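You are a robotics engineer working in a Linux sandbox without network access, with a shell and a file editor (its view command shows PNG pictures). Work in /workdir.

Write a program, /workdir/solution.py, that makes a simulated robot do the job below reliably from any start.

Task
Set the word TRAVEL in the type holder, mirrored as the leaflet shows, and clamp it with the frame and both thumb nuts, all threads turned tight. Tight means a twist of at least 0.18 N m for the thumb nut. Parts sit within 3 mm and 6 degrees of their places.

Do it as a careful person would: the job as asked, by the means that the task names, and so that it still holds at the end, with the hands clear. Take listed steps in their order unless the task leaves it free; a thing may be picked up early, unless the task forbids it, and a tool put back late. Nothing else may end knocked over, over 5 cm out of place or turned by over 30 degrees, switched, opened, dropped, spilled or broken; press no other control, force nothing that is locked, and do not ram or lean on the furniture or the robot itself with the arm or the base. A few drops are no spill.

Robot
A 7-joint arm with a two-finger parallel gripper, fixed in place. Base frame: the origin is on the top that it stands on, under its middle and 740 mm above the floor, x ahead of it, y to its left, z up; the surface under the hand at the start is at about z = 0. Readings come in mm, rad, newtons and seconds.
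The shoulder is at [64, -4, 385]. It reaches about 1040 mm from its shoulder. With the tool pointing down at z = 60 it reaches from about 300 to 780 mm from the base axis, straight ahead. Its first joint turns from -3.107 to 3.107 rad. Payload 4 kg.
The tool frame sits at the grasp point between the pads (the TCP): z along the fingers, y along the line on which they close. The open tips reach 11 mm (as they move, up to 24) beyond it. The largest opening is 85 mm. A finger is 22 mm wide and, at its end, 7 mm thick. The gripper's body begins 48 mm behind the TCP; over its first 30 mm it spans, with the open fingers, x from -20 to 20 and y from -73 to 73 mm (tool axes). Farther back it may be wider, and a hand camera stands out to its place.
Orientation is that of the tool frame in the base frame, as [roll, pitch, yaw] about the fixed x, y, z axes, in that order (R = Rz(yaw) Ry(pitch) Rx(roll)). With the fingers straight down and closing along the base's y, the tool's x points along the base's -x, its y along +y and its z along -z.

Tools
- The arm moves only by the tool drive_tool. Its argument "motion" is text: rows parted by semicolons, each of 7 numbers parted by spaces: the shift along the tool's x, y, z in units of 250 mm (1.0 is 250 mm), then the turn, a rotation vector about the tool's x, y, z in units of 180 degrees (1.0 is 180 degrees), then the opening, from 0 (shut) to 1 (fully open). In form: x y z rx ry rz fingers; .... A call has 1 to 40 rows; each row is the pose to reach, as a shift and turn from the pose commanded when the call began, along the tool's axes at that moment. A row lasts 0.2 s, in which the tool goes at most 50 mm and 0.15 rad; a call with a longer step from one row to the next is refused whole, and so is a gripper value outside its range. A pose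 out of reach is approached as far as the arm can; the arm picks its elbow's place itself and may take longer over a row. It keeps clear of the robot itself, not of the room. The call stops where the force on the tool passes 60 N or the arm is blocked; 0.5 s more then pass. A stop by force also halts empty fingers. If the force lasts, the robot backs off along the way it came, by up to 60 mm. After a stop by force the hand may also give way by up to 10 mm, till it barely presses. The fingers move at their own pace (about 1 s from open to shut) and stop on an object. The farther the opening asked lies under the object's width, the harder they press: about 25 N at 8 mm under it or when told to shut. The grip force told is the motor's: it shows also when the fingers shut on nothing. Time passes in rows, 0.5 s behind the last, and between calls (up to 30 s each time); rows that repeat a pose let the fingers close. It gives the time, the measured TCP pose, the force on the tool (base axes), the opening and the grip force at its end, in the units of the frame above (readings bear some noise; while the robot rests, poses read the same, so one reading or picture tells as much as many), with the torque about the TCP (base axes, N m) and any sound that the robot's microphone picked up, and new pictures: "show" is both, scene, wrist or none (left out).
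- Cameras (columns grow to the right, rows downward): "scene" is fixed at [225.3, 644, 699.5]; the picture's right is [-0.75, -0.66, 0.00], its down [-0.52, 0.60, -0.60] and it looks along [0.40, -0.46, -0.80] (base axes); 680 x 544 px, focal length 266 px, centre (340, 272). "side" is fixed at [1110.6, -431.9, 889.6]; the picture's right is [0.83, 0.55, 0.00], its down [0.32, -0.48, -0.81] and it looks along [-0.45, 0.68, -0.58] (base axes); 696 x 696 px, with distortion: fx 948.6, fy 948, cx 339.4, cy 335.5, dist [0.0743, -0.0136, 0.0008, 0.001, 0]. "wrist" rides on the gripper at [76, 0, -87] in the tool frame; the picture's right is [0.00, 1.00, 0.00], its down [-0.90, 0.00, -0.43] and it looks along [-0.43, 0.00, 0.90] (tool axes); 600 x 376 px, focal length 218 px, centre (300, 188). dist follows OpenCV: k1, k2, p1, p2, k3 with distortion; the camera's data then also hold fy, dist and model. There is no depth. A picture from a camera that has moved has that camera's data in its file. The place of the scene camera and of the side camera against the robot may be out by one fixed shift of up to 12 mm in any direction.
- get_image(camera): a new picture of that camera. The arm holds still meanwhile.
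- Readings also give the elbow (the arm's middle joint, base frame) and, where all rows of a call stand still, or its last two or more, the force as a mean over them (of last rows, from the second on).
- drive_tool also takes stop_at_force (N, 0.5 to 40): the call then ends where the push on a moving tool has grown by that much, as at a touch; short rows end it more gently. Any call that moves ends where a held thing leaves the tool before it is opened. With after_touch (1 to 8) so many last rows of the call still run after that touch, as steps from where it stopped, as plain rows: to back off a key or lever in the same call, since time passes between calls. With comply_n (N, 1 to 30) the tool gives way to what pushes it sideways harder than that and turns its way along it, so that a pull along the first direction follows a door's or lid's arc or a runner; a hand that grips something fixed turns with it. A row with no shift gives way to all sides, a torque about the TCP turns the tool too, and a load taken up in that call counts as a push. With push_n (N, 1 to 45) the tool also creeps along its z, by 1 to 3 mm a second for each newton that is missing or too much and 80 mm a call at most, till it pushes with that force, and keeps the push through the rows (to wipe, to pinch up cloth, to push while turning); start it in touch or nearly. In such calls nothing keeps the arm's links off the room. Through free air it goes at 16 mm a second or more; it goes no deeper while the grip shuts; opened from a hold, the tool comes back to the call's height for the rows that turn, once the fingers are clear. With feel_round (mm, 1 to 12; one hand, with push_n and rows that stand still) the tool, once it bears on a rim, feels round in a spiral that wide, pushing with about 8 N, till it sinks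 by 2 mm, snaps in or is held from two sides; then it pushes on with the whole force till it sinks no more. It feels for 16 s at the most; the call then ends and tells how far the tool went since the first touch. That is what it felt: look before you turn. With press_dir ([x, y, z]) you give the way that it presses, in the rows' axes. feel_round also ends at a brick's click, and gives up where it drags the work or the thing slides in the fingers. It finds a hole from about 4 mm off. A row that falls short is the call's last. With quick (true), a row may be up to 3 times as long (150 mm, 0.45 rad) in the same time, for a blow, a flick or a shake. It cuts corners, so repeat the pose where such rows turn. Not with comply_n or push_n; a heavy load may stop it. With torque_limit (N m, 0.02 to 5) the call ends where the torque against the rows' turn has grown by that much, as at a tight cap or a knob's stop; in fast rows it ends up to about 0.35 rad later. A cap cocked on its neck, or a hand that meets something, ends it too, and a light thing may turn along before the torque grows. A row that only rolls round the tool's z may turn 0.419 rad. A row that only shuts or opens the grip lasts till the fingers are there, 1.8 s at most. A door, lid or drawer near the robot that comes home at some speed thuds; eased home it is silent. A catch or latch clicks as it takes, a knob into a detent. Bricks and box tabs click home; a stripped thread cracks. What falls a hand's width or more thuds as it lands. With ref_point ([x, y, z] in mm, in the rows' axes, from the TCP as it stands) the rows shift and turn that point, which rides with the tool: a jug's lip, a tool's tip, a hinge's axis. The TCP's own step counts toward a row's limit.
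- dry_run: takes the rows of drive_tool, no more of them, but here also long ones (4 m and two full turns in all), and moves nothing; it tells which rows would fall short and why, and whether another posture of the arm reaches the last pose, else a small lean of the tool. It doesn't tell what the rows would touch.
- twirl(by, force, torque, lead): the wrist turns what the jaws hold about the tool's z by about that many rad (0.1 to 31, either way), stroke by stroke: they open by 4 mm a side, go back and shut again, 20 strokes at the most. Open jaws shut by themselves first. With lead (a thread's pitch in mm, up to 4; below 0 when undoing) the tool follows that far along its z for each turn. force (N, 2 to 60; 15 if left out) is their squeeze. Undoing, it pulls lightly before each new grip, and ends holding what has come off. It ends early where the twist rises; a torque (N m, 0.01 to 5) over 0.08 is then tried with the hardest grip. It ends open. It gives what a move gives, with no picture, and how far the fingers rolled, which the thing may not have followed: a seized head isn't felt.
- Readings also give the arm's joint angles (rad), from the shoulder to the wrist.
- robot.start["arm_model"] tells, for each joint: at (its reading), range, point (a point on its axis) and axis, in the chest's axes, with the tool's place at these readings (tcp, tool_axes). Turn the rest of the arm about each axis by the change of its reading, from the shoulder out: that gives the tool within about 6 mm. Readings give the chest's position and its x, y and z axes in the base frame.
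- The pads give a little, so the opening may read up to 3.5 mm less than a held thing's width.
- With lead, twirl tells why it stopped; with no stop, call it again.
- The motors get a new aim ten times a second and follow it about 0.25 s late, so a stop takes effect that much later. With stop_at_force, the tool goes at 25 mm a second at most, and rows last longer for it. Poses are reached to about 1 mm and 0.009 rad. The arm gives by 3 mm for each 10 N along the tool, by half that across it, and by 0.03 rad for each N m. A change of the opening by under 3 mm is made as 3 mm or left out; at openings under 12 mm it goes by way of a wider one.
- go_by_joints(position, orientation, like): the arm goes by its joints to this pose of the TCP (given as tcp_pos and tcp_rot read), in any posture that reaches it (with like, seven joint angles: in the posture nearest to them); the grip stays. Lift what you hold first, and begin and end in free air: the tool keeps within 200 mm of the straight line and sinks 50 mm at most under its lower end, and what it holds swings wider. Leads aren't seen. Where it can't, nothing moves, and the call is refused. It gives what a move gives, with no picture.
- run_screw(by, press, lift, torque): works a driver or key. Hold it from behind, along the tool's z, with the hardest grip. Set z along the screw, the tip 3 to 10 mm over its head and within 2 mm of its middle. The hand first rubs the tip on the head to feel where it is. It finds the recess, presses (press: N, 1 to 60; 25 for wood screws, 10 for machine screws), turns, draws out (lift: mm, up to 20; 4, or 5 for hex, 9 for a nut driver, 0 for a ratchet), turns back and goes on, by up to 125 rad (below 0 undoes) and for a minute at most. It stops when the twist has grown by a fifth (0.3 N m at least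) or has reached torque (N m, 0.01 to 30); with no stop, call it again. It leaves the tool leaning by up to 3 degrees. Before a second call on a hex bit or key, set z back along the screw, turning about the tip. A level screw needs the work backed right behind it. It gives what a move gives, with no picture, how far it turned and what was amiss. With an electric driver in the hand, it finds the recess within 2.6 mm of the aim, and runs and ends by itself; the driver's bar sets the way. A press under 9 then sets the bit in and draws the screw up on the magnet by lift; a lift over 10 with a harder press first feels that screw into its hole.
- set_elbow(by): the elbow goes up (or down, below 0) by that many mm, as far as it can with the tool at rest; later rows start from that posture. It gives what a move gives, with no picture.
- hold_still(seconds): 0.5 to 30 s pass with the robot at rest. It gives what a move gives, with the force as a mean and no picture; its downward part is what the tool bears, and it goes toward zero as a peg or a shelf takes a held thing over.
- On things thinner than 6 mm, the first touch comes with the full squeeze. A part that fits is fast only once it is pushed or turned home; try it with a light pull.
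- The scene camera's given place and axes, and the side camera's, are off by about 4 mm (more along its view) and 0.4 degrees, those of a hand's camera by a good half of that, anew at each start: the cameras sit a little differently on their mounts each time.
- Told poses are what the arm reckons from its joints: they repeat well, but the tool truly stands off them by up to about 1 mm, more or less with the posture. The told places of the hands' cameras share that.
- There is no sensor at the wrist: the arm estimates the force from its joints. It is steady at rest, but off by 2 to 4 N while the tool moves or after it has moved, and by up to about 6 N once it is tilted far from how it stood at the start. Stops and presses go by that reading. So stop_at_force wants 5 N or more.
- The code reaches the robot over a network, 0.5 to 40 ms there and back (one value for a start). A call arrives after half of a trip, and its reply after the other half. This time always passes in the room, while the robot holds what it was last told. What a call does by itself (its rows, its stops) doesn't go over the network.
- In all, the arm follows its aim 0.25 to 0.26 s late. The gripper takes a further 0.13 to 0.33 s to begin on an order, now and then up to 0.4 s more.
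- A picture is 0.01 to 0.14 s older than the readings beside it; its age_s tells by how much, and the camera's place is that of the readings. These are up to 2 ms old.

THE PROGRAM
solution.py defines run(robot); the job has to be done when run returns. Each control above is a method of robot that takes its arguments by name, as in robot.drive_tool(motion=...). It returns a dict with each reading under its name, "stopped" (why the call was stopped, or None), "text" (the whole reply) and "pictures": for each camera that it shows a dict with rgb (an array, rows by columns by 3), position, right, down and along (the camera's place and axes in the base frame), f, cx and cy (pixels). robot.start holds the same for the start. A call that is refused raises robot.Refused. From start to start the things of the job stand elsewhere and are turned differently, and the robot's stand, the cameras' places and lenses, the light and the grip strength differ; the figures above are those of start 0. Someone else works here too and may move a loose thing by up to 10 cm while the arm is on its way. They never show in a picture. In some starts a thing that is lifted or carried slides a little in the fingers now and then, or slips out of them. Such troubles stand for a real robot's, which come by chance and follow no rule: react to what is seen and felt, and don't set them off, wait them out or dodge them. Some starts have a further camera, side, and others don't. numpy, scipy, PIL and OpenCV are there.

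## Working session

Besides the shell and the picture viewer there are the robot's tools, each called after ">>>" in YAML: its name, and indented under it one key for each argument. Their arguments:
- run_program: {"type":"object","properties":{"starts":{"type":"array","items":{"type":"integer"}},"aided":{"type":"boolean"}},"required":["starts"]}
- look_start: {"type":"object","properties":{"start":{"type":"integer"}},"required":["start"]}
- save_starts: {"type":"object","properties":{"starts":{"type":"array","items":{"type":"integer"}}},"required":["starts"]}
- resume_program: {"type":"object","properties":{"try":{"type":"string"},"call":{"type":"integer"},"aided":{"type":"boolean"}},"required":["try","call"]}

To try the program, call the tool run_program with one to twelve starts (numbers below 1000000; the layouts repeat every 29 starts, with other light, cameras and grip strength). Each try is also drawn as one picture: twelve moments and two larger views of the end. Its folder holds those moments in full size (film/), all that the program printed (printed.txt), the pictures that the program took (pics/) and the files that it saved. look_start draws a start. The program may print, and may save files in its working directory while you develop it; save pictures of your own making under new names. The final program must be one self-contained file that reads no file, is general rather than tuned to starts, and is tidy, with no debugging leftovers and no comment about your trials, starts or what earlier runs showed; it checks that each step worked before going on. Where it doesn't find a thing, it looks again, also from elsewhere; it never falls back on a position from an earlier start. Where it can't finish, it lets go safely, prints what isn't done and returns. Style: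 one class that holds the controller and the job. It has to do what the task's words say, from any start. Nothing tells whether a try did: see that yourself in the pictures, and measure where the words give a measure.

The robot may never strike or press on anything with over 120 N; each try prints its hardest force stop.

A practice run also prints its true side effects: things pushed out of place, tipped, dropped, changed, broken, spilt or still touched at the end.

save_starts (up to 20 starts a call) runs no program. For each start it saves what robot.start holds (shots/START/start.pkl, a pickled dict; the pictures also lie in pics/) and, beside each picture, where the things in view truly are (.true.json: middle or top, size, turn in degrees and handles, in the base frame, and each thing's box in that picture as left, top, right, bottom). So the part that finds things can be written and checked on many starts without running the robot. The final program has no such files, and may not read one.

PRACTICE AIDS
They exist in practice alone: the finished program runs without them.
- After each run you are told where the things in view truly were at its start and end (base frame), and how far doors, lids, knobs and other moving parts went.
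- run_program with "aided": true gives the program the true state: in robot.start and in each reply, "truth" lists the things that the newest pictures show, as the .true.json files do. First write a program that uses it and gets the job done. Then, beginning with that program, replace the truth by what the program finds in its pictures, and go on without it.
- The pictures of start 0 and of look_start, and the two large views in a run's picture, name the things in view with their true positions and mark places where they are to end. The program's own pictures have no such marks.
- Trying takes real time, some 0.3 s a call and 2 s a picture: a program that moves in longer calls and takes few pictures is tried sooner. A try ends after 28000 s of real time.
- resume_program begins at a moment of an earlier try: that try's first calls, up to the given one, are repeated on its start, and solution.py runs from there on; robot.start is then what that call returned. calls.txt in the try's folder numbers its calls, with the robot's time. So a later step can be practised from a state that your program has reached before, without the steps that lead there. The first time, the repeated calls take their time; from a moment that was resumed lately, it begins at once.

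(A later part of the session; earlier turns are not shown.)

```bash
cd /workdir && sed -n 420,740p dev/p7_job.py
```

```text
            self.nuts[side].pose = pose
        return share > 0.5 and pose[2, 3] > NUT_SEAT + 2.8

    def check_holder(self):
        """Look at the holder, twice if something seems amiss, and note what is rightly set in it."""
        reach, height = (115, 150) if self.frame else (60, 130)
        for rise in (0, 35):
            views = self.stereo(apply(self.holder, grid([-reach, reach], [-20, 20], [45])), height + rise)
            row = self.row if self.frame else self.read_row(views)
            unseated = self.frame and not self.nuts and not self.frame_sits(views)
            high = {side for side in self.nuts if self.nut_stands_high(views, side)} & self.tight
            if len(row) >= len(self.row) and not unseated and not high:
                break
        self.loose += self.row[len(row):]
        self.row, self.tight = row, self.tight - high
        if unseated:
            self.loose.append(self.frame)
            self.frame = None
        self.loose = [part for part in self.loose if all(gap_to(part, centre_of(sort)) > 12 for sort in row)
                      or part.kind == "frame"]

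    # ------------------------------------------------------------ picking up and setting down

    def access(self, stance, width, cloud):
        """The opening with which the hand gets down to this stance best, and a cost; None if it can't."""
        if not (reachable(stance, 2) and reachable(raised(stance, 35), 2) and lowest(stance, width + 10) > 0.5):
            return None
        gaps = {extra: min(descent_clearance(stance, width + extra, cloud), 4) for extra in (6, 12)}
        extra = max(gaps, key=lambda extra: gaps[extra] + extra / 8)
        if gaps[extra] < 1 or clearance(stance, width, cloud) < 1:
            return None
        again = sum(np.linalg.norm((stance - other)[:3]) < 8 and abs(wrap(2 * (stance - other)[3])) < 50
                    for other in self.missed)
        return width + extra, (4 - gaps[extra]) + (12 - extra) / 4 + 3 * again + abs(twist_of(stance)) / 100

    def pick(self, part, stance, width, opening):
        """Take the part with the hand at this stance."""
        self.fingers(opening)
        self.travel(raised(stance, 32))
        if self.lower_to(stance[2], force=8, step=3) > 1.8 or abs(self.fingers(0) - width) > 3:
            self.missed.append(stance)
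            self.fingers(opening)
            raise RuntimeError(f"the fingers didn't get hold of the {part.kind}")
        self.forget(part)
        self.held = part
        part.width, part.taken = width, stance
        part.grip = inverse(tool_pose(stance)) @ part.pose
        part.grip[::2, 3] = (inverse(self.tool) @ part.pose)[::2, 3]

    def release(self):
        part, self.held = self.held, None
        part.pose = self.tool @ part.grip
        self.fingers(part.width + 8)
        self.rise(30)
        return part

    def set_down(self, stance):
        """Put the held part on the table, with the hand near this stance."""
        self.travel(raised(stance, 34))
        if self.lower_to(stance[2] - 4) > 17:
            raise RuntimeError(f"something is in the way of the {self.held.kind}")
        part = self.release()
        self.loose.append(self.lump_at(centre_of(part)) if part.kind == "sort" else part)

    def bare_places(self, part):
        """Stretch by stretch: points of the table, and how much bare table lies around each."""
        xs, ys = spread(-450, 330, 3), spread(-230, 130, 3)
        points = apply(self.holder, grid(xs, ys, [0]))
        nearest = np.clip(apply(inverse(self.holder), centre_of(part))[0] - 80, -350, 0)
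        for x in (nearest, -350, -120, 60):
            views = [view for aside in (-50, 50) for view in self.overlook([(x, (-190, 20), 300, 150)], aside)]
            plain = map_table(views, [plain_wood(view, self.wood) for view in views], points, self.leaflet)
            bare = np.pad((np.nan_to_num(plain) > 0.6).reshape(len(xs), -1), 1).astype(np.uint8)
            yield points, 3 * cv2.distanceTransform(bare, cv2.DIST_L2, 5)[1:-1, 1:-1].ravel()

    def shift_part(self, part, seat):
        """Set the part down, upright if it can be, where the hand can take it from straight above."""
        cloud, grips = self.obstacles(part), []
        for cost, stance, width, angle in carrying_grips(part):
            access = self.access(stance, width, cloud) if len(grips) < 40 else None
            if access:
                grips.append((cost + access[1], stance, width, access[0], angle))
        if not grips:
            raise RuntimeError(f"the hand can't get at the {part.kind}")
        grips.sort(key=lambda grip: grip[0])
        for points, room in self.bare_places(part):
            tree = cKDTree(points[:, :2])
            out = np.linalg.norm(points[:, :2] - SHOULDER[:2], axis=1)
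            places = points[(room > 32) & (out > 380) & (out < 660)][::23]
            places = places[np.argsort(np.linalg.norm(places - centre_of(part), axis=1))][:120]
            for (_, stance, width, opening, angle), place in product(grips[:12], places):
                moved = SimpleNamespace(kind=part.kind, grip=inverse(tool_pose(stance)) @ part.pose)
                for yaw in stance[3] + np.array(sorted(range(-180, 180, 15), key=abs)):
                    goal = np.array([0, 0, 0, yaw, stance[4] + angle], float)
                    body = apply(tool_pose(goal) @ moved.grip, shape_of(part.kind).cloud)
                    goal[:3] = place - [*body.mean(0)[:2], body[:, 2].min()]
                    moved.pose = tool_pose(goal) @ moved.grip
                    if (reachable(goal, 10) and reachable(raised(goal, 40), 10)
                            and room[tree.query((body[::7] + goal[:3])[:, :2])[1]].min() > 14
                            and clearance(goal, opening, cloud, moved) > 15
                            and (part.kind == "sort" or not upright(moved) or self.setting_plan(moved, seat, cloud))):
                        self.pick(part, stance, width, opening)
                        return self.set_down(goal)
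        raise RuntimeError(f"there is no bare place for the {part.kind}")

    def setting_plan(self, part, seat, cloud):
        """The best stance, width and opening for taking the part so that it can be put on the seat, or None."""
        plans = []
        for cost, stance, width in setting_grips(part):
            there = stance_of(seat @ inverse(part.pose) @ tool_pose(stance))
            access = self.access(stance, width, cloud) if part.kind == "nut" or reachable(there, 4) else None
            if access:
                strain = 0 if part.kind == "nut" else abs(twist_of(there)) / 80
                plans.append((cost + access[1] + strain, stance, width, access[0]))
        return min(plans, key=lambda plan: plan[0])[1:] if plans else None

    def fetch(self, kind, seat):
        """Take a part of this kind so that the hand can put it on the seat."""
        for _ in range(MOST_TRIES):
            part = self.find(kind)
            plan = part.kind == kind and upright(part) and self.setting_plan(part, seat, self.obstacles(part))
            if plan:
                return self.pick(part, *plan)
            self.shift_part(part, seat)
        raise RuntimeError(f"the {kind} can't be taken from above")

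    def measure_held(self, resting_at=None):
        """See where the part sits between the fingers.

        A small part's slide along the line of sight doesn't show, unless the part rests at a known height.
        """
        part, view = self.held, self.picture()
        view.free[3:-60, 3:-3] = True
        pose = view.tool @ part.grip
        if resting_at is not None:
            pose[2, 3] = resting_at
        if part.kind in GLYPHS:
            pose, score = max((fit_glyph([view], pose @ shift(x), part.kind, (0, 1)) for x in (0, -3, 3, -6, 6)),
                              key=lambda fit: fit[1])
        else:
            free = (0, 1, 2, 4) if part.kind == "frame" else (0, 1)
            pose, _, score = fit_edges([view], pose, shape_of(part.kind), (10, 6, 4, 3, 2, 2), free)
        if score < 0.5:
            raise RuntimeError(f"the {part.kind} sits badly in the fingers")
        grip = inverse(view.tool) @ pose
        slide = (grip - part.grip)[:3, 3] * [1, 0, 1]
        if part.kind != "frame" and resting_at is None:
            sight = (inverse(view.tool) @ view.camera - grip)[:3, 3] * [1, 0, 1]
            slide -= sight * (slide @ sight) / (sight @ sight)
        grip[:3, 3] = part.grip[:3, 3] + slide
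        part.grip = grip

    def stance_for(self, pose):
        """The stance that brings the held part to this pose."""
        return stance_of(pose @ inverse(self.held.grip))

    def held_in_holder(self):
        return apply(inverse(self.holder), (self.tool @ self.held.grip)[:3, 3])

    # ------------------------------------------------------------ the steps

    def close_up(self):
        """Slide the held sort along the slot till it bears on the row."""
        for _ in range(2):
            way = seat_x(len(self.row)) + 6 - self.held_in_holder()[0]
            if self.feel(self.holder[:3, 0] * max(way, 1), force=5, step=0.6) < 8.5:
                break

    def set_sort(self):
        letter = WORD[len(self.row)]
        x = apply(inverse(self.holder), self.row[-1].pose[:3, 3])[0] - 16 if self.row else seat_x(0)
        entry = self.holder @ shift(x - 5.5, 0, SLOT_TOP)
        self.fetch(letter, entry)
        self.travel(self.stance_for(entry @ shift(z=18)))
        for aside in (0, 1.2, -1.2, 2.2, -2.2):
            self.measure_held()
            above = self.stance_for(entry @ shift(0, aside, 18))
            self.move(above)
            if letter == WORD[-1]:
                # The last gap is barely wider than the sort: find it from the top of the slot's end wall.
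                self.lower_to(above[2] - 23)
                self.rise(2)
                self.close_up()
            self.lower_to(SLOT_TOP + 1.5 + finger_tip(20), force=7)
            if self.held_in_holder()[2] < SLOT_TOP - 3.5:
                if letter != WORD[-1]:
                    self.close_up()
                self.row.append(self.release())
                return
            self.rise(above[2] - self.stance[2])
        raise RuntimeError(f"the {letter} doesn't go into the slot")

    def lay_frame(self):
        seat = self.holder @ shift(z=BAR_TOP)
        self.fetch("frame", seat)
        seat = min((seat, seat @ turn(z=180)), key=lambda pose: abs(twist_of(self.stance_for(pose))))
        self.travel(self.stance_for(seat @ shift(z=36)))
        for offset in [(0, 0, 0), *ring(1.2, 0, 4), *ring(2.4, 0, 6)]:
            self.measure_held()
            home = self.stance_for(seat @ shift(*offset))
            self.move(raised(home, 18))
            if self.lower_to(home[2] - 3, force=8) < 5.5:
                self.frame = self.release()
                return
            self.rise(home[2] + 18 - self.stance[2])
        raise RuntimeError("the frame doesn't go down over the studs")

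    def start_nut(self, side):
        """Set a nut on the stud and turn it on till it holds against a light pull."""
        stud = self.holder @ shift(side * STUD_X, 0, STUD_TOP)
        outward = heading(stud[:3, 3] - SHOULDER)

        def over_stud(twist, height):
            stance = np.array([0, 0, 0, outward + twist, 0.0])
            stance[:3] = stud[:3, 3] + [0, 0, height] - apply(tool_pose(stance), self.held.grip[:3, 3])
            return stance

        self.fetch("nut", stud)
        self.travel(over_stud(140, 20))
        self.measure_held()
        for tries in range(6):
            self.move(over_stud(140, 7))
            self.feel([0, 0, -15], force=5, step=1)
            self.measure_held(resting_at=STUD_TOP - 0.3)
            if apart(self.tool @ self.held.grip, stud) < 1.6 + 0.3 * tries:
                self.follow([over_stud(140 - angle, -1.5 - NUT_PITCH * angle / 360) for angle in range(7, 281, 7)])
                if self.feel([0, 0, 9], force=9, step=0.7) > 4:
                    self.nuts[side] = self.release()
                    return
            self.rise(4)
        raise RuntimeError("the nut's thread doesn't catch")

    def tighten_nut(self, side):
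        """Run the nut down and twist it tight, twice over."""
        place = apply(self.holder, [side * STUD_X, 0, self.nuts[side].pose[2, 3] + 5.5 + finger_tip(26)])
        stance = np.r_[place, heading(place - SHOULDER), 0]
        self.fingers(38)
        self.travel(raised(stance, 25))
        if self.lower_to(stance[2], force=8, step=3) > 2.5:
            raise RuntimeError("the fingers can't get down around the nut")
        stops = 0
        for _ in range(8):
            self.reply = self.robot.twirl(by=25, force=15, torque=NUT_TORQUE, lead=NUT_PITCH)
            self.aim, self.opening = self.tool, self.reply["gripper_width"]
            told = self.reply["text"]
            if "hold nothing" in told:
                del self.nuts[side]
                raise RuntimeError("the nut isn't on its stud")
            stops = stops + 1 if "rose to the torque" in told or "turns too hard" in told else 0
            if stops == 2:
                self.tight.add(side)
                return self.rise(30)
        raise RuntimeError("the nut doesn't come tight")

    def recover(self):
        """After a mishap: note where a lost part may lie, put a held one back, and lift the hand."""
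        if self.lost_hold():
            part, self.held = self.held, None
            part.pose = self.tool @ part.grip
            place = centre_of(part)
            part.pose = level(*place[:2], 0, heading(part.pose[:3, 0]))
            self.loose.append(part if part.kind == "frame" else self.lump_at(place))
        if self.held:
            self.rise(20)
            self.set_down(self.held.taken)
        self.rise(80 - lowest(self.stance, self.opening))

    def withdraw(self):
        """Let go of what may still be held, on whatever is below, and take the hand clear."""
        if self.held and not self.lost_hold():
            self.feel([0, 0, -lowest(self.stance, self.held.width, self.held) - 5])
            self.release()
        self.held = None
        self.rise(150 - lowest(self.stance, self.opening))

    def undone(self):
        """What is still to do, in order: each as its name and its step."""
        steps = [("find the holder", self.prepare)] if self.wood is None else []
        steps += [(f"set the {letter}", self.set_sort) for letter in WORD[len(self.row):]]
        if not self.frame:
            steps.append(("lay the frame on", self.lay_frame))
        for side, name in ((1, "first"), (-1, "second")):
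            if side not in self.nuts:
                steps.append((f"start the {name} nut", partial(self.start_nut, side)))
            if side not in self.tight:
                steps.append((f"tighten the {name} nut", partial(self.tighten_nut, side)))
        return steps

    def attempt(self, name, step):
        try:
            step()
        except (RuntimeError, self.robot.Refused) as trouble:
            print(f"Trouble with the step '{name}': {trouble}.")
            return False
        return True

    def work(self):
        tries = Counter()
        while self.undone():
            name, step = self.undone()[0]
            tries[name] += 1
            if tries[name] > MOST_TRIES:
                break
            if not self.attempt(name, step) and not any(self.attempt("recover", self.recover) for _ in range(3)):
                break
            if step != self.prepare:
                self.attempt("check the holder", self.check_holder)
        self.attempt("withdraw", self.withdraw)
        left = [name for name, _ in self.undone()]
        print(f"Not done: {', '.join(left)}." if left else "The word is set and clamped.")


def run(robot):
    Typesetter(robot).work()
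```

```bash
cd /workdir && cat dev/p2_cam.py dev/p3_holder.py dev/p5_leaflet.py dev/hooks.py dev/lib.py
```

```text
# ---------------------------------------------------------------- pictures

def finger_tip(opening):
    """How far the finger tips reach beyond the TCP."""
    return np.interp(opening, [20, 36, 60, 85], [24.3, 23.1, 19.0, 11.1])


def make_view(picture, tool, opening):
    """A wrist picture with its camera pose, and its colours as redness, yellowness and brightness."""
    told = shift(*picture["position"])
    axes = np.stack([picture[name] for name in ("right", "down", "along")], 1)
    told[:3, :3] = Rotation.from_matrix(axes).as_matrix()
    rgb = np.asarray(picture["rgb"])[..., :3].astype(np.float32)
    red, green, blue = np.log(cv2.GaussianBlur(rgb, (0, 0), 0.8) + 4).transpose(2, 0, 1)
    view = SimpleNamespace(rgb=rgb, colour=np.dstack([red - green, green - blue, green]), told=told,
                           camera=told, focal=picture["f"], tool=tool, opening=opening,
                           centre=np.array([picture["cx"], picture["cy"]]))
    finger, palm = project(view, apply(tool, [(11, opening / 2, finger_tip(opening)), (30, 0, -48)]))
    row, column = np.indices(rgb.shape[:2])
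    aside = abs(column - view.centre[0]) - abs(finger[0] - view.centre[0])
    top = finger[1] - 8 + np.clip(aside - 45, 0, 120) * 0.5
    view.free = ~((row > top) & (aside > -5)) & (row < palm[1] - 8)
    view.free[:3] = view.free[:, :3] = view.free[:, -3:] = False
    return view


def project(view, points, camera=None):
    local = apply(inverse(view.camera if camera is None else camera), points)
    return view.centre + view.focal * local[..., :2] / np.maximum(local[..., 2:], 1e-3)


def ground(view, pixels, z):
    """Where the rays through these pixels meet the level z."""
    flat = (np.asarray(pixels, float) - view.centre) / view.focal
    ray = flat @ view.camera[:3, :2].T + view.camera[:3, 2]
    eye = view.camera[:3, 3]
    return eye + ray * (z - eye[2]) / np.minimum(ray[..., 2:], -1e-3)


def sample(image, pixels):
    """The image's values at these pixels, which may come in an array of any shape."""
    flat = np.clip(pixels.reshape(-1, 2) - 0.5, -9, 9999).astype(np.float32)
    block = np.resize(flat, (len(flat) // 1024 + 1, 1024, 2))
    values = cv2.remap(image, block, None, cv2.INTER_LINEAR, borderMode=cv2.BORDER_REPLICATE)
    return values.reshape(-1, *image.shape[2:])[:len(flat)].reshape(*pixels.shape[:-1], *image.shape[2:])


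def in_sight(view, points):
    return sample(view.free.astype(np.float32), project(view, points)) > 0.99


def placed(poses, points):
    """Points as they lie for each row (x, y, yaw) of the poses."""
    poses, points = np.asarray(poses, float), np.asarray(points, float)
    flat = (points[:, 0] + 1j * points[:, 1]) * np.exp(1j * np.radians(poses[:, 2:])) + poses[:, :1] + 1j * poses[:, 1:2]
    return np.stack([flat.real, flat.imag, np.broadcast_to(points[:, 2], flat.shape)], -1)


def probe(view, poses, points):
    """Mean colour at a group of points for each of the poses; NaN where the group is mostly out of sight."""
    world = placed(poses, points)
    seen = in_sight(view, world)
    total = (sample(view.colour, project(view, world)) * seen[..., None]).sum(1)
    return total / np.where(seen.mean(1) >= 0.5, seen.sum(1), np.nan)[:, None]


def match_edges(view, pose, shape, reach):
    """Pair the shape's visible edge points with edges in the picture, up to reach pixels away.

    Returns the points, the pixels found for them, the edges' normals and the share that was found.
    """
    world = apply(pose, shape.edges[:, :3])
    eye = apply(inverse(pose), view.camera[:3, 3])
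    edges = shape.edges[in_sight(view, world) & ~hidden(eye, shape.edges[:, :3], shape.boxes)]
    if len(edges) < 4:
        return np.zeros((0, 3)), np.zeros((0, 2)), np.zeros((0, 2)), 0.0
    at = project(view, apply(pose, edges[:, :3]))
    along = project(view, apply(pose, edges[:, :3] + 0.1 * edges[:, 3:])) - at
    along /= np.linalg.norm(along, axis=1, keepdims=True) + 1e-12
    normal = along[:, ::-1] * [1, -1]
    span = np.arange(-4 * reach - 11, 4 * reach + 12) / 4
    line = at[:, None] + normal[:, None] * span[:, None]
    profile = sum(sample(view.rgb, line + side * along[:, None]) for side in (-1, 0, 1)) / 3
    step = np.linalg.norm(profile[:, 6:] - profile[:, :-6], axis=2)
    span, each = span[3:-3], np.arange(len(at))
    expected = np.zeros(len(at))
    if reach > 2:
        slides = grid(*[np.arange(-reach, reach + 0.1, 0.5)] * 2)
        slides = slides[np.linalg.norm(slides, axis=1) <= reach]
        index = np.rint((slides @ normal.T - span[0]) * 4).astype(int)
        expected = normal @ slides[np.sqrt(step)[each, index].sum(1).argmax()]
    width = min(reach, 3)
    peak = (step * np.exp(-0.5 * ((span - expected[:, None]) / width) ** 2)).argmax(1).clip(2, len(span) - 3)
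    before, top, after = step[each, peak - 2], step[each, peak], step[each, peak + 2]
    offset = span[peak] + 0.5 * np.clip(0.5 * (before - after) / np.minimum(before - 2 * top + after, -1e-6), -1, 1)
    found = (top > 10) & (abs(offset - expected) < width)
    return edges[found, :3], (at + normal * offset[:, None])[found], normal[found], found.mean()


def nudge(values):
    return shift(*values[:3]) @ turn(*values[3:])


def fit_edges(views, pose, shape, reaches, free=(0, 1, 5), mount=None):
    """Move the pose in its free ways (shifts 0 to 2, turns 3 to 5) till the shape's edges lie on the pictures'.

    With a mount (three shifts and three turns), the camera's seat on the hand is fitted as well.
    Returns the pose, the mount and the share of the visible edge points that lie on a picture's edge.
    """
    free, share = list(free), 0.0

    def moved(x):
        values = np.zeros(6)
        values[free] = x[:len(free)]
        return pose @ nudge(values)

    def misfit(x):
        there, seat = moved(x), x[len(free):]
        errors = [((project(view, apply(there, points), view.told @ nudge(seat) if len(seat) else None) - pixels)
                   * normals).sum(1) for view, (points, pixels, normals, _) in zip(views, matches)]
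        return np.concatenate(errors + [0.02 * x[:len(free)], 0.05 * seat[:3], 0.5 * seat[3:]])

    for reach in reaches:
        matches = [match_edges(view, pose, shape, reach) for view in views]
        if sum(len(match[0]) for match in matches) < 8:
            return pose, mount, 0.0
        result = least_squares(misfit, np.r_[np.zeros(len(free)), [] if mount is None else mount],
                               loss="soft_l1" if reach > 2 else "cauchy", f_scale=0.2 * min(reach, 4), max_nfev=15)
        pose = moved(result.x)
        share = np.mean(abs(result.fun) < 0.7) * np.mean([match[3] for match in matches if match[3]])
        if mount is not None:
            mount = result.x[len(free):]
            for view in views:
                view.camera = view.told @ nudge(mount)
    return pose, mount, share


# ---------------------------------------------------------------- the holder

BAR_TOP, SLOT_FLOOR, SLOT_TOP, SLOT_END = 24.0, 30.0, 42.0, 48.6
STUD_X, STUD_TOP, NUT_SEAT = 95.0, 35.7, 29.0
BOARD_TOP = 6.0
HOLDER = SimpleNamespace(
    edges=outline(rectangle(109.5, 18.5, 24), rectangle(53.5, 17.6, 42), rectangle(49.2, 10.65, 42),
                  *[circle(1.9, 35.8, 8, x) for x in (-STUD_X, STUD_X)],
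                  *[circle(3.3, 14.4, 12, x, y) for x in (-116, 116) for y in (-28, 28)]),
    boxes=[box(125, 37, (0, 12)), box(109.5, 18.5, (12, 24)), box(53.5, 17.6, (24, 42)),
           box(11, (43, 121), (9, 31)), box(5, (18, 43), (14, 24))]
    + [box((x - 3, x + 3), 3, (24, STUD_TOP)) for x in (-STUD_X, STUD_X)])
HOLDER.cloud = skin([np.array([[*low[:2], high[2]], high]) for low, high in HOLDER.boxes], 5)


def holder_scores(view, poses):
    """How much each pose looks like the holder: a red handle square to a grey bar, with wood around both."""
    handle = [probe(view, poses, grid([-4, 4], ys, [28])) for ys in ([54, 66], [84, 100])]
    beside = [probe(view, poses, grid([x], [60, 80, 100], [10])) for x in (-30, 30)]
    bar = [probe(view, poses, grid(xs, [-9, 9], [z])) for xs, z in (([-102, -85], 24), ([-40, 0, 40], 42), ([85, 102], 24))]
    around = [probe(view, poses, points) for points in (
        grid([-100, -70], [-32, 32], [12]), grid([70, 100], [-32, 32], [12]), grid([-121, 121], [-9, 9], [12]))]
    redness = np.min(handle, 0)[:, 0] - np.max(beside, 0)[:, 0]
    greyness = np.min(around, 0)[:, 1] - np.max(bar, 0)[:, 1]
    return np.nan_to_num(np.sqrt(np.maximum(redness / 0.3, 0) * np.maximum(greyness / 0.3, 0)))


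def find_holder(view):
    """The best pose for the holder in this view, and its score."""
    redness = view.colour[..., 0]
    red = (redness > np.median(redness[view.free]) + 0.15) & view.free & (view.colour[..., 2] > 3.3)
    spots = ground(view, np.argwhere(red)[:, ::-1] + 0.5, 28)[:, :2]
    spots = np.unique(np.rint(spots[np.linalg.norm(spots, axis=1) < 1000] / 8) * 8, axis=0)[:2500]
    if not len(spots):
        return None, 0.0
    yaws = np.arange(0, 360, 4.0)
    back = placed(grid([0], [0], yaws), [(0, -80, 0)])[:, 0, :2]
    poses = np.column_stack([(spots[:, None] + back).reshape(-1, 2), np.tile(yaws, len(spots))])
    poses = poses[holder_scores(view, poses).argmax()] + grid(spread(-8, 8, 2), spread(-8, 8, 2), spread(-4, 4, 1))
    scores = holder_scores(view, poses)
    x, y, yaw = poses[scores >= 0.9 * scores.max()].mean(0)
    return level(x, y, 0, yaw), scores.max()


# ---------------------------------------------------------------- the leaflet

# Its own axes start at the middle of its front edge: X along that edge, Y toward its back.
LEAFLET_HALF, LEAFLET_HEIGHT, LEAFLET_RIDGE, LEAFLET_DEPTH = 210.0, 265.0, 146.0, 193.0


def on_leaflet(xs, shares):
    """Points of the leaflet's face, by their place along it and their share of its height."""
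    return grid(xs, shares) @ [[1, 0, 0], [0, LEAFLET_RIDGE, LEAFLET_HEIGHT]]


LEAFLET = SimpleNamespace(edges=outline(on_leaflet([-LEAFLET_HALF, LEAFLET_HALF], [0.005, 1])[[0, 1, 3, 2]], step=8),
                          boxes=[box(1, (50, 51), (0, 1))])
LEAFLET.cloud = np.vstack([
    outline(rectangle(LEAFLET_HALF + 5, (LEAFLET_RIDGE * share - 6, LEAFLET_DEPTH - 40 * share), LEAFLET_HEIGHT * share),
            step=10)[:, :3] for share in spread(0, 1.02, 0.035)])


def leaflet_scores(view, poses):
    """For the front edge's halves and the two sides: how much whiter it is inside than outside."""
    pairs = [(on_leaflet(side * np.arange(20, 200, 25), [0.02]), grid(side * np.arange(20, 200, 25), [-9], [0]))
             for side in (-1, 1)]
    pairs += [(on_leaflet([side * 204], [0.03, 0.08, 0.14, 0.2]), on_leaflet([side * 219], [0.03, 0.08, 0.14, 0.2]))
              for side in (-1, 1)]
    return np.array([(probe(view, poses, outside) - probe(view, poses, inside)) @ [1, 1, -0.2] for inside, outside in pairs])


def find_leaflet(views, holder):
    """The best pose for the leaflet standing behind the holder's handle, and its score."""
    near = grid(spread(-240, 160, 10), spread(90, 290, 8), spread(-30, 30, 3))
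    poses = np.column_stack([apply(holder, near * [1, 1, 0])[:, :2], near[:, 2] + heading(holder[:3, 0])])
    for _ in range(2):
        parts = np.array([leaflet_scores(view, poses) for view in views])
        scores = (np.nansum(parts, 0) / np.maximum(np.isfinite(parts).sum(0), 1)).clip(-0.1, 0.35).mean(0)
        best = poses[scores.argmax()]
        poses = best + grid(spread(-12, 12, 2), spread(-8, 8, 2), spread(-3, 3, 1))
    return level(best[0], best[1], 0, best[2]), scores.max()


def behind_leaflet(leaflet, eye, points):
    """Which points lie under the leaflet or have it between them and the eye."""
    eye, points = apply(inverse(leaflet), eye), apply(inverse(leaflet), points)
    normals = np.array([[1, 0, 0], [-1, 0, 0], [0, -1, LEAFLET_RIDGE / LEAFLET_HEIGHT],
                        [0, 1, (LEAFLET_DEPTH - LEAFLET_RIDGE) / LEAFLET_HEIGHT]])
    slopes = (points - eye) @ normals.T + 1e-9
    cuts = (np.array([LEAFLET_HALF, LEAFLET_HALF, 0, LEAFLET_DEPTH]) + 6 - normals @ eye) / slopes
    return np.where(slopes < 0, cuts, 0).max(1) < np.where(slopes > 0, cuts, 1).min(1).clip(max=1)


# ================= dev hooks (not part of the final program)
import os, pickle, time, traceback, functools
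np.set_printoptions(suppress=True, linewidth=200, precision=2)
LOG = open("log.txt", "w"); HELD = []; STATE = dict(n=0, pics=0, truth={})
def log(*a):
    print(*a, file=LOG, flush=True)
def brief(x, self=None):
    if isinstance(x, SimpleNamespace) and hasattr(x, "kind"):
        p = x.pose if self is None or self.holder is None else inverse(self.holder) @ x.pose
        return f"<{x.kind} {p[:3,3].round(1).tolist()} {heading(p[:3,0]):.1f}{'' if upright(x) else ' fallen'}>"
    if isinstance(x, SimpleNamespace): return "<view>"
    if isinstance(x, (list, tuple)): return "[" + ", ".join(brief(y, self) for y in x) + "]"
    if isinstance(x, np.ndarray): return str(np.round(x, 1).tolist()) if x.size < 7 else f"<{x.shape}>"
    if isinstance(x, (float, np.floating)): return f"{x:.2f}"
    return str(x)
DEPTH = [0]
def trace(name, after=None):
    f = getattr(Typesetter, name)
    @functools.wraps(f)
    def g(self, *a, **k):
        pre = "  " * DEPTH[0]; log(f"{pre}{name} {brief(a, self)} t={self.reply['t']:.0f} call={STATE['n']} pic={STATE['pics']}"); DEPTH[0] += 1
        try:
            r = f(self, *a, **k)
        except Exception as e:
            log(f"{pre}!! {name}: {e}"); raise
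        finally:
            DEPTH[0] -= 1
        if r is not None or after: log(f"{pre}-> {brief(r, self)} {after(self) if after else ''}")
        return r
    setattr(Typesetter, name, g)
def here(s):
    T = inverse(s.holder) @ s.tool
    return f"tcp(H) {T[:3,3].round(1).tolist()} F(H) {(np.array(s.reply['wrist_force']) @ s.holder[:3,:3]).round(1).tolist()} w {s.reply['gripper_width']} {(s.reply['stopped'] or '')[:40]}"
def held(s):
    g = s.held.grip; t = STATE['truth']; out = f"grip {g[:3,3].round(2).tolist()} pitch {np.degrees(np.arcsin(g[0,2])):.1f}"
    c = apply(s.tool @ g, [0, 0, {'nut': 7, 'frame': 13}.get(s.held.kind, 11.5)])
    for x in t:
        if np.linalg.norm(np.array(x['centre']) - c) < 9: out += f" truth-est(tool) {((np.array(x['centre']) - c) @ s.tool[:3,:3]).round(1).tolist()} tilt {x['tilt']}"
    return out
for n in "locate_holder locate_leaflet examine examine_frame find pick shift_part set_down fetch set_sort lay_frame start_nut tighten_nut recover recognise_fallen".split(): trace(n)
trace("calibrate", lambda s: f"{stance_of(s.holder)[:3].round(1)} {heading(s.holder[:3,0]):.2f} mount {s.mount} wood {s.wood}")
trace("survey", lambda s: " ".join(brief(p, s) + (f"{p.sure:.2f}" if p.kind == 'spot' else '') for p in s.loose))
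trace("check_holder", lambda s: f"row {brief(s.row, s)} frame {brief(s.frame, s)} nuts {brief(list(s.nuts.values()), s)} tight {s.tight}")
trace("feel", here); trace("release", here); trace("measure_held", held)
_pic = Typesetter.picture
def picture(self):
    v = _pic(self)
    if self.held: HELD.append(dict(pic=STATE['pics'], kind=self.held.kind, tool=v.tool, camera=v.camera, grip=self.held.grip.copy(), w=v.opening, truth=STATE['truth'])); pickle.dump(HELD, open("held.pkl", "wb"))
    return v
Typesetter.picture = picture
class Spy:
    def __init__(s, r): s.r = r; s.start = r.start; s.Refused = r.Refused
    def __getattr__(s, n):
        def f(**k):
            STATE['n'] += 1; r = getattr(s.r, n)(**k)
            if n == 'get_image':
                STATE['pics'] += 1; t = r.get('truth') or []; STATE['truth'] = t['things'] if isinstance(t, dict) else t
            if n == 'twirl': log('      twirl', r['tcp_pos'], r['gripper_width'], '|', r['stopped'], '|', [l for l in r['text'].split('\n') if not l.startswith(('t:', 'tcp', 'wrist_f', 'moment', 'gripper', 'joint', 'elbow', 'chest', 'truth'))])
            elif r.get('stopped') and 'as much as was asked' not in r['stopped']: log('      STOP', r['stopped'], r.get('gripper_width'))
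            if 'elbow' in r and JOB and JOB[0].leaflet is not None:
                T = shift(*r['tcp_pos']); T[:3, :3] = Rotation.from_euler('xyz', r['tcp_rot']).as_matrix()
                w = apply(T, [0, 0, -WRIST_TO_TCP]); e = np.array(r['elbow'])
                pts = np.vstack([np.linspace(SHOULDER, e, 12), np.linspace(e, w, 12)])
                d = cKDTree(apply(JOB[0].leaflet, LEAFLET.cloud)).query(pts)[0].min()
                STATE['arm'] = min(STATE.get('arm', 999), d)
                if d < 80: log(f'      ARM-LEAFLET {d:.0f}')
            return r
        return f
JOB = []
_attempt = Typesetter.attempt
def attempt(self, name, step):
    if name not in ("check the holder", "recover", "withdraw"):
        pickle.dump({k: v for k, v in self.__dict__.items() if k not in ("robot", "reply", "open_view")}, open(f"state_{STATE['n']}.pkl", "wb"))
    return _attempt(self, name, step)
Typesetter.attempt = attempt
def run(robot):
    t0 = time.process_time()
    if robot.start['t'] > 0:
        robot.start.setdefault("pictures", {}); 
        if "wrist" not in robot.start["pictures"]: robot.start["pictures"]["wrist"] = robot.get_image(camera="wrist")["pictures"]["wrist"]
    job = Typesetter(Spy(robot)); JOB.append(job)
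    if robot.start['t'] > 0:
        path = open('/workdir/dev/resume.txt').read().strip(); job.__dict__.update(pickle.load(open(path, 'rb'))); STATE['n'] = int(path.split('_')[-1][:-4])
    if os.path.exists('/workdir/dev/inject.py'): exec(open('/workdir/dev/inject.py').read(), globals())
    try:
        job.work()
    except Exception:
        log(traceback.format_exc()); print(traceback.format_exc()[-600:])
    print(f"cpu {time.process_time() - t0:.0f} t {job.reply['t']:.0f} calls {STATE['n']} pics {STATE['pics']} arm {STATE.get('arm', 0):.0f}")
import sys,glob,os,pickle,time,json; sys.path.insert(0,'/workdir/dev')
from util import sheet,load,loadpic,dataset,DATA
for _f in sorted(glob.glob('/workdir/dev/p[0-9]*.py')): exec(compile(open(_f).read(),_f,'exec'))
def toolpose(tcp,rot):
    T=shift(*tcp); T[:3,:3]=Rotation.from_euler('xyz',rot).as_matrix(); return T
def views_of(run):
    m=dataset(run); V=[]
    for t in m['tags']:
        v=make_view(t['pic'],toolpose(t['tcp'],t['rot']),85); v.tag=t['tag']; v.info=t['info']; V.append(v)
    c=run+'/calib.pkl'
    if os.path.exists(c):
        m['holder'],m['mount']=load(c)
        for v in V: v.camera=v.told@m['mount']
    return m,V
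def logview(r):
    v=make_view(r['pictures']['wrist'],toolpose(r['tcp_pos'],r['tcp_rot']),r['gripper_width']); v.tag=r['tag']; return v
def img(v): return np.ascontiguousarray(v.rgb[:,:,::-1]).astype(np.uint8)
def draw(v,pts,k=2,col=(0,255,0),im=None):
    if im is None: im=cv2.resize(img(v),None,fx=k,fy=k,interpolation=cv2.INTER_CUBIC)
    for q in project(v,pts).reshape(-1,2):
        if abs(q).max()<1e4: im[max(0,int(q[1]*k)):int(q[1]*k)+1,max(0,int(q[0]*k)):int(q[0]*k)+1]=col
    return im
def xyy(T): return np.round([*T[:3,3],heading(T[:3,0])],1)
np.set_printoptions(suppress=True,linewidth=200,precision=2)
def wood_of(V,H):
    pts=apply(H,grid(spread(-400,200,10),spread(-150,100,10),[0]))
    return np.median(np.vstack([sample(v.colour,project(v,pts[in_sight(v,pts)])) for v in V if v.tag=='survey']),0)
def true_holder(s):
    import layouts
    T=layouts.things(s); c,hy,_,_=layouts.holder(T); return T,level(c[0],c[1],0,hy)
_AM=pickle.load(open('/workdir/shots/0/start.pkl','rb'))
def fk(q,start=_AM):
    m=start['arm_model']; T=np.eye(4)
    for p,ax,at,a in zip(m['point'],m['axis'],m['at'],q):
        p=np.array(p,float); T=T@shift(*p)@turn(*(np.array(ax)*np.degrees(a-at)))@shift(*-p)
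    E=shift(*m['tcp']); E[:3,:3]=np.array(m['tool_axes']).T
    return shift(*start['chest position'])@T@E
def run_views(run,mount=None):
    """views of a run's wrist pictures (index = pic counter; 0 = start)"""
    V=[]; seat=None
    for f in sorted(glob.glob(run+'/pics/*wrist.png')):
        j=json.load(open(f[:-3]+'json')); j['rgb']=cv2.imread(f)[:,:,::-1]
        told=shift(*j['position']); told[:3,:3]=np.stack([j[n] for n in ('right','down','along')],1)
        if seat is None:
            s=pickle.load(open('/workdir/shots/0/start.pkl','rb')); p=s['pictures']['wrist']
            t0=shift(*p['position']); t0[:3,:3]=np.stack([p[n] for n in ('right','down','along')],1)
            seat=inverse(toolpose(s['tcp_pos'],s['tcp_rot']))@t0
        v=make_view(j,told@inverse(seat),85); v.file=f
        if mount is not None: v.camera=v.told@nudge(mount)
        V.append(v)
    return V
```

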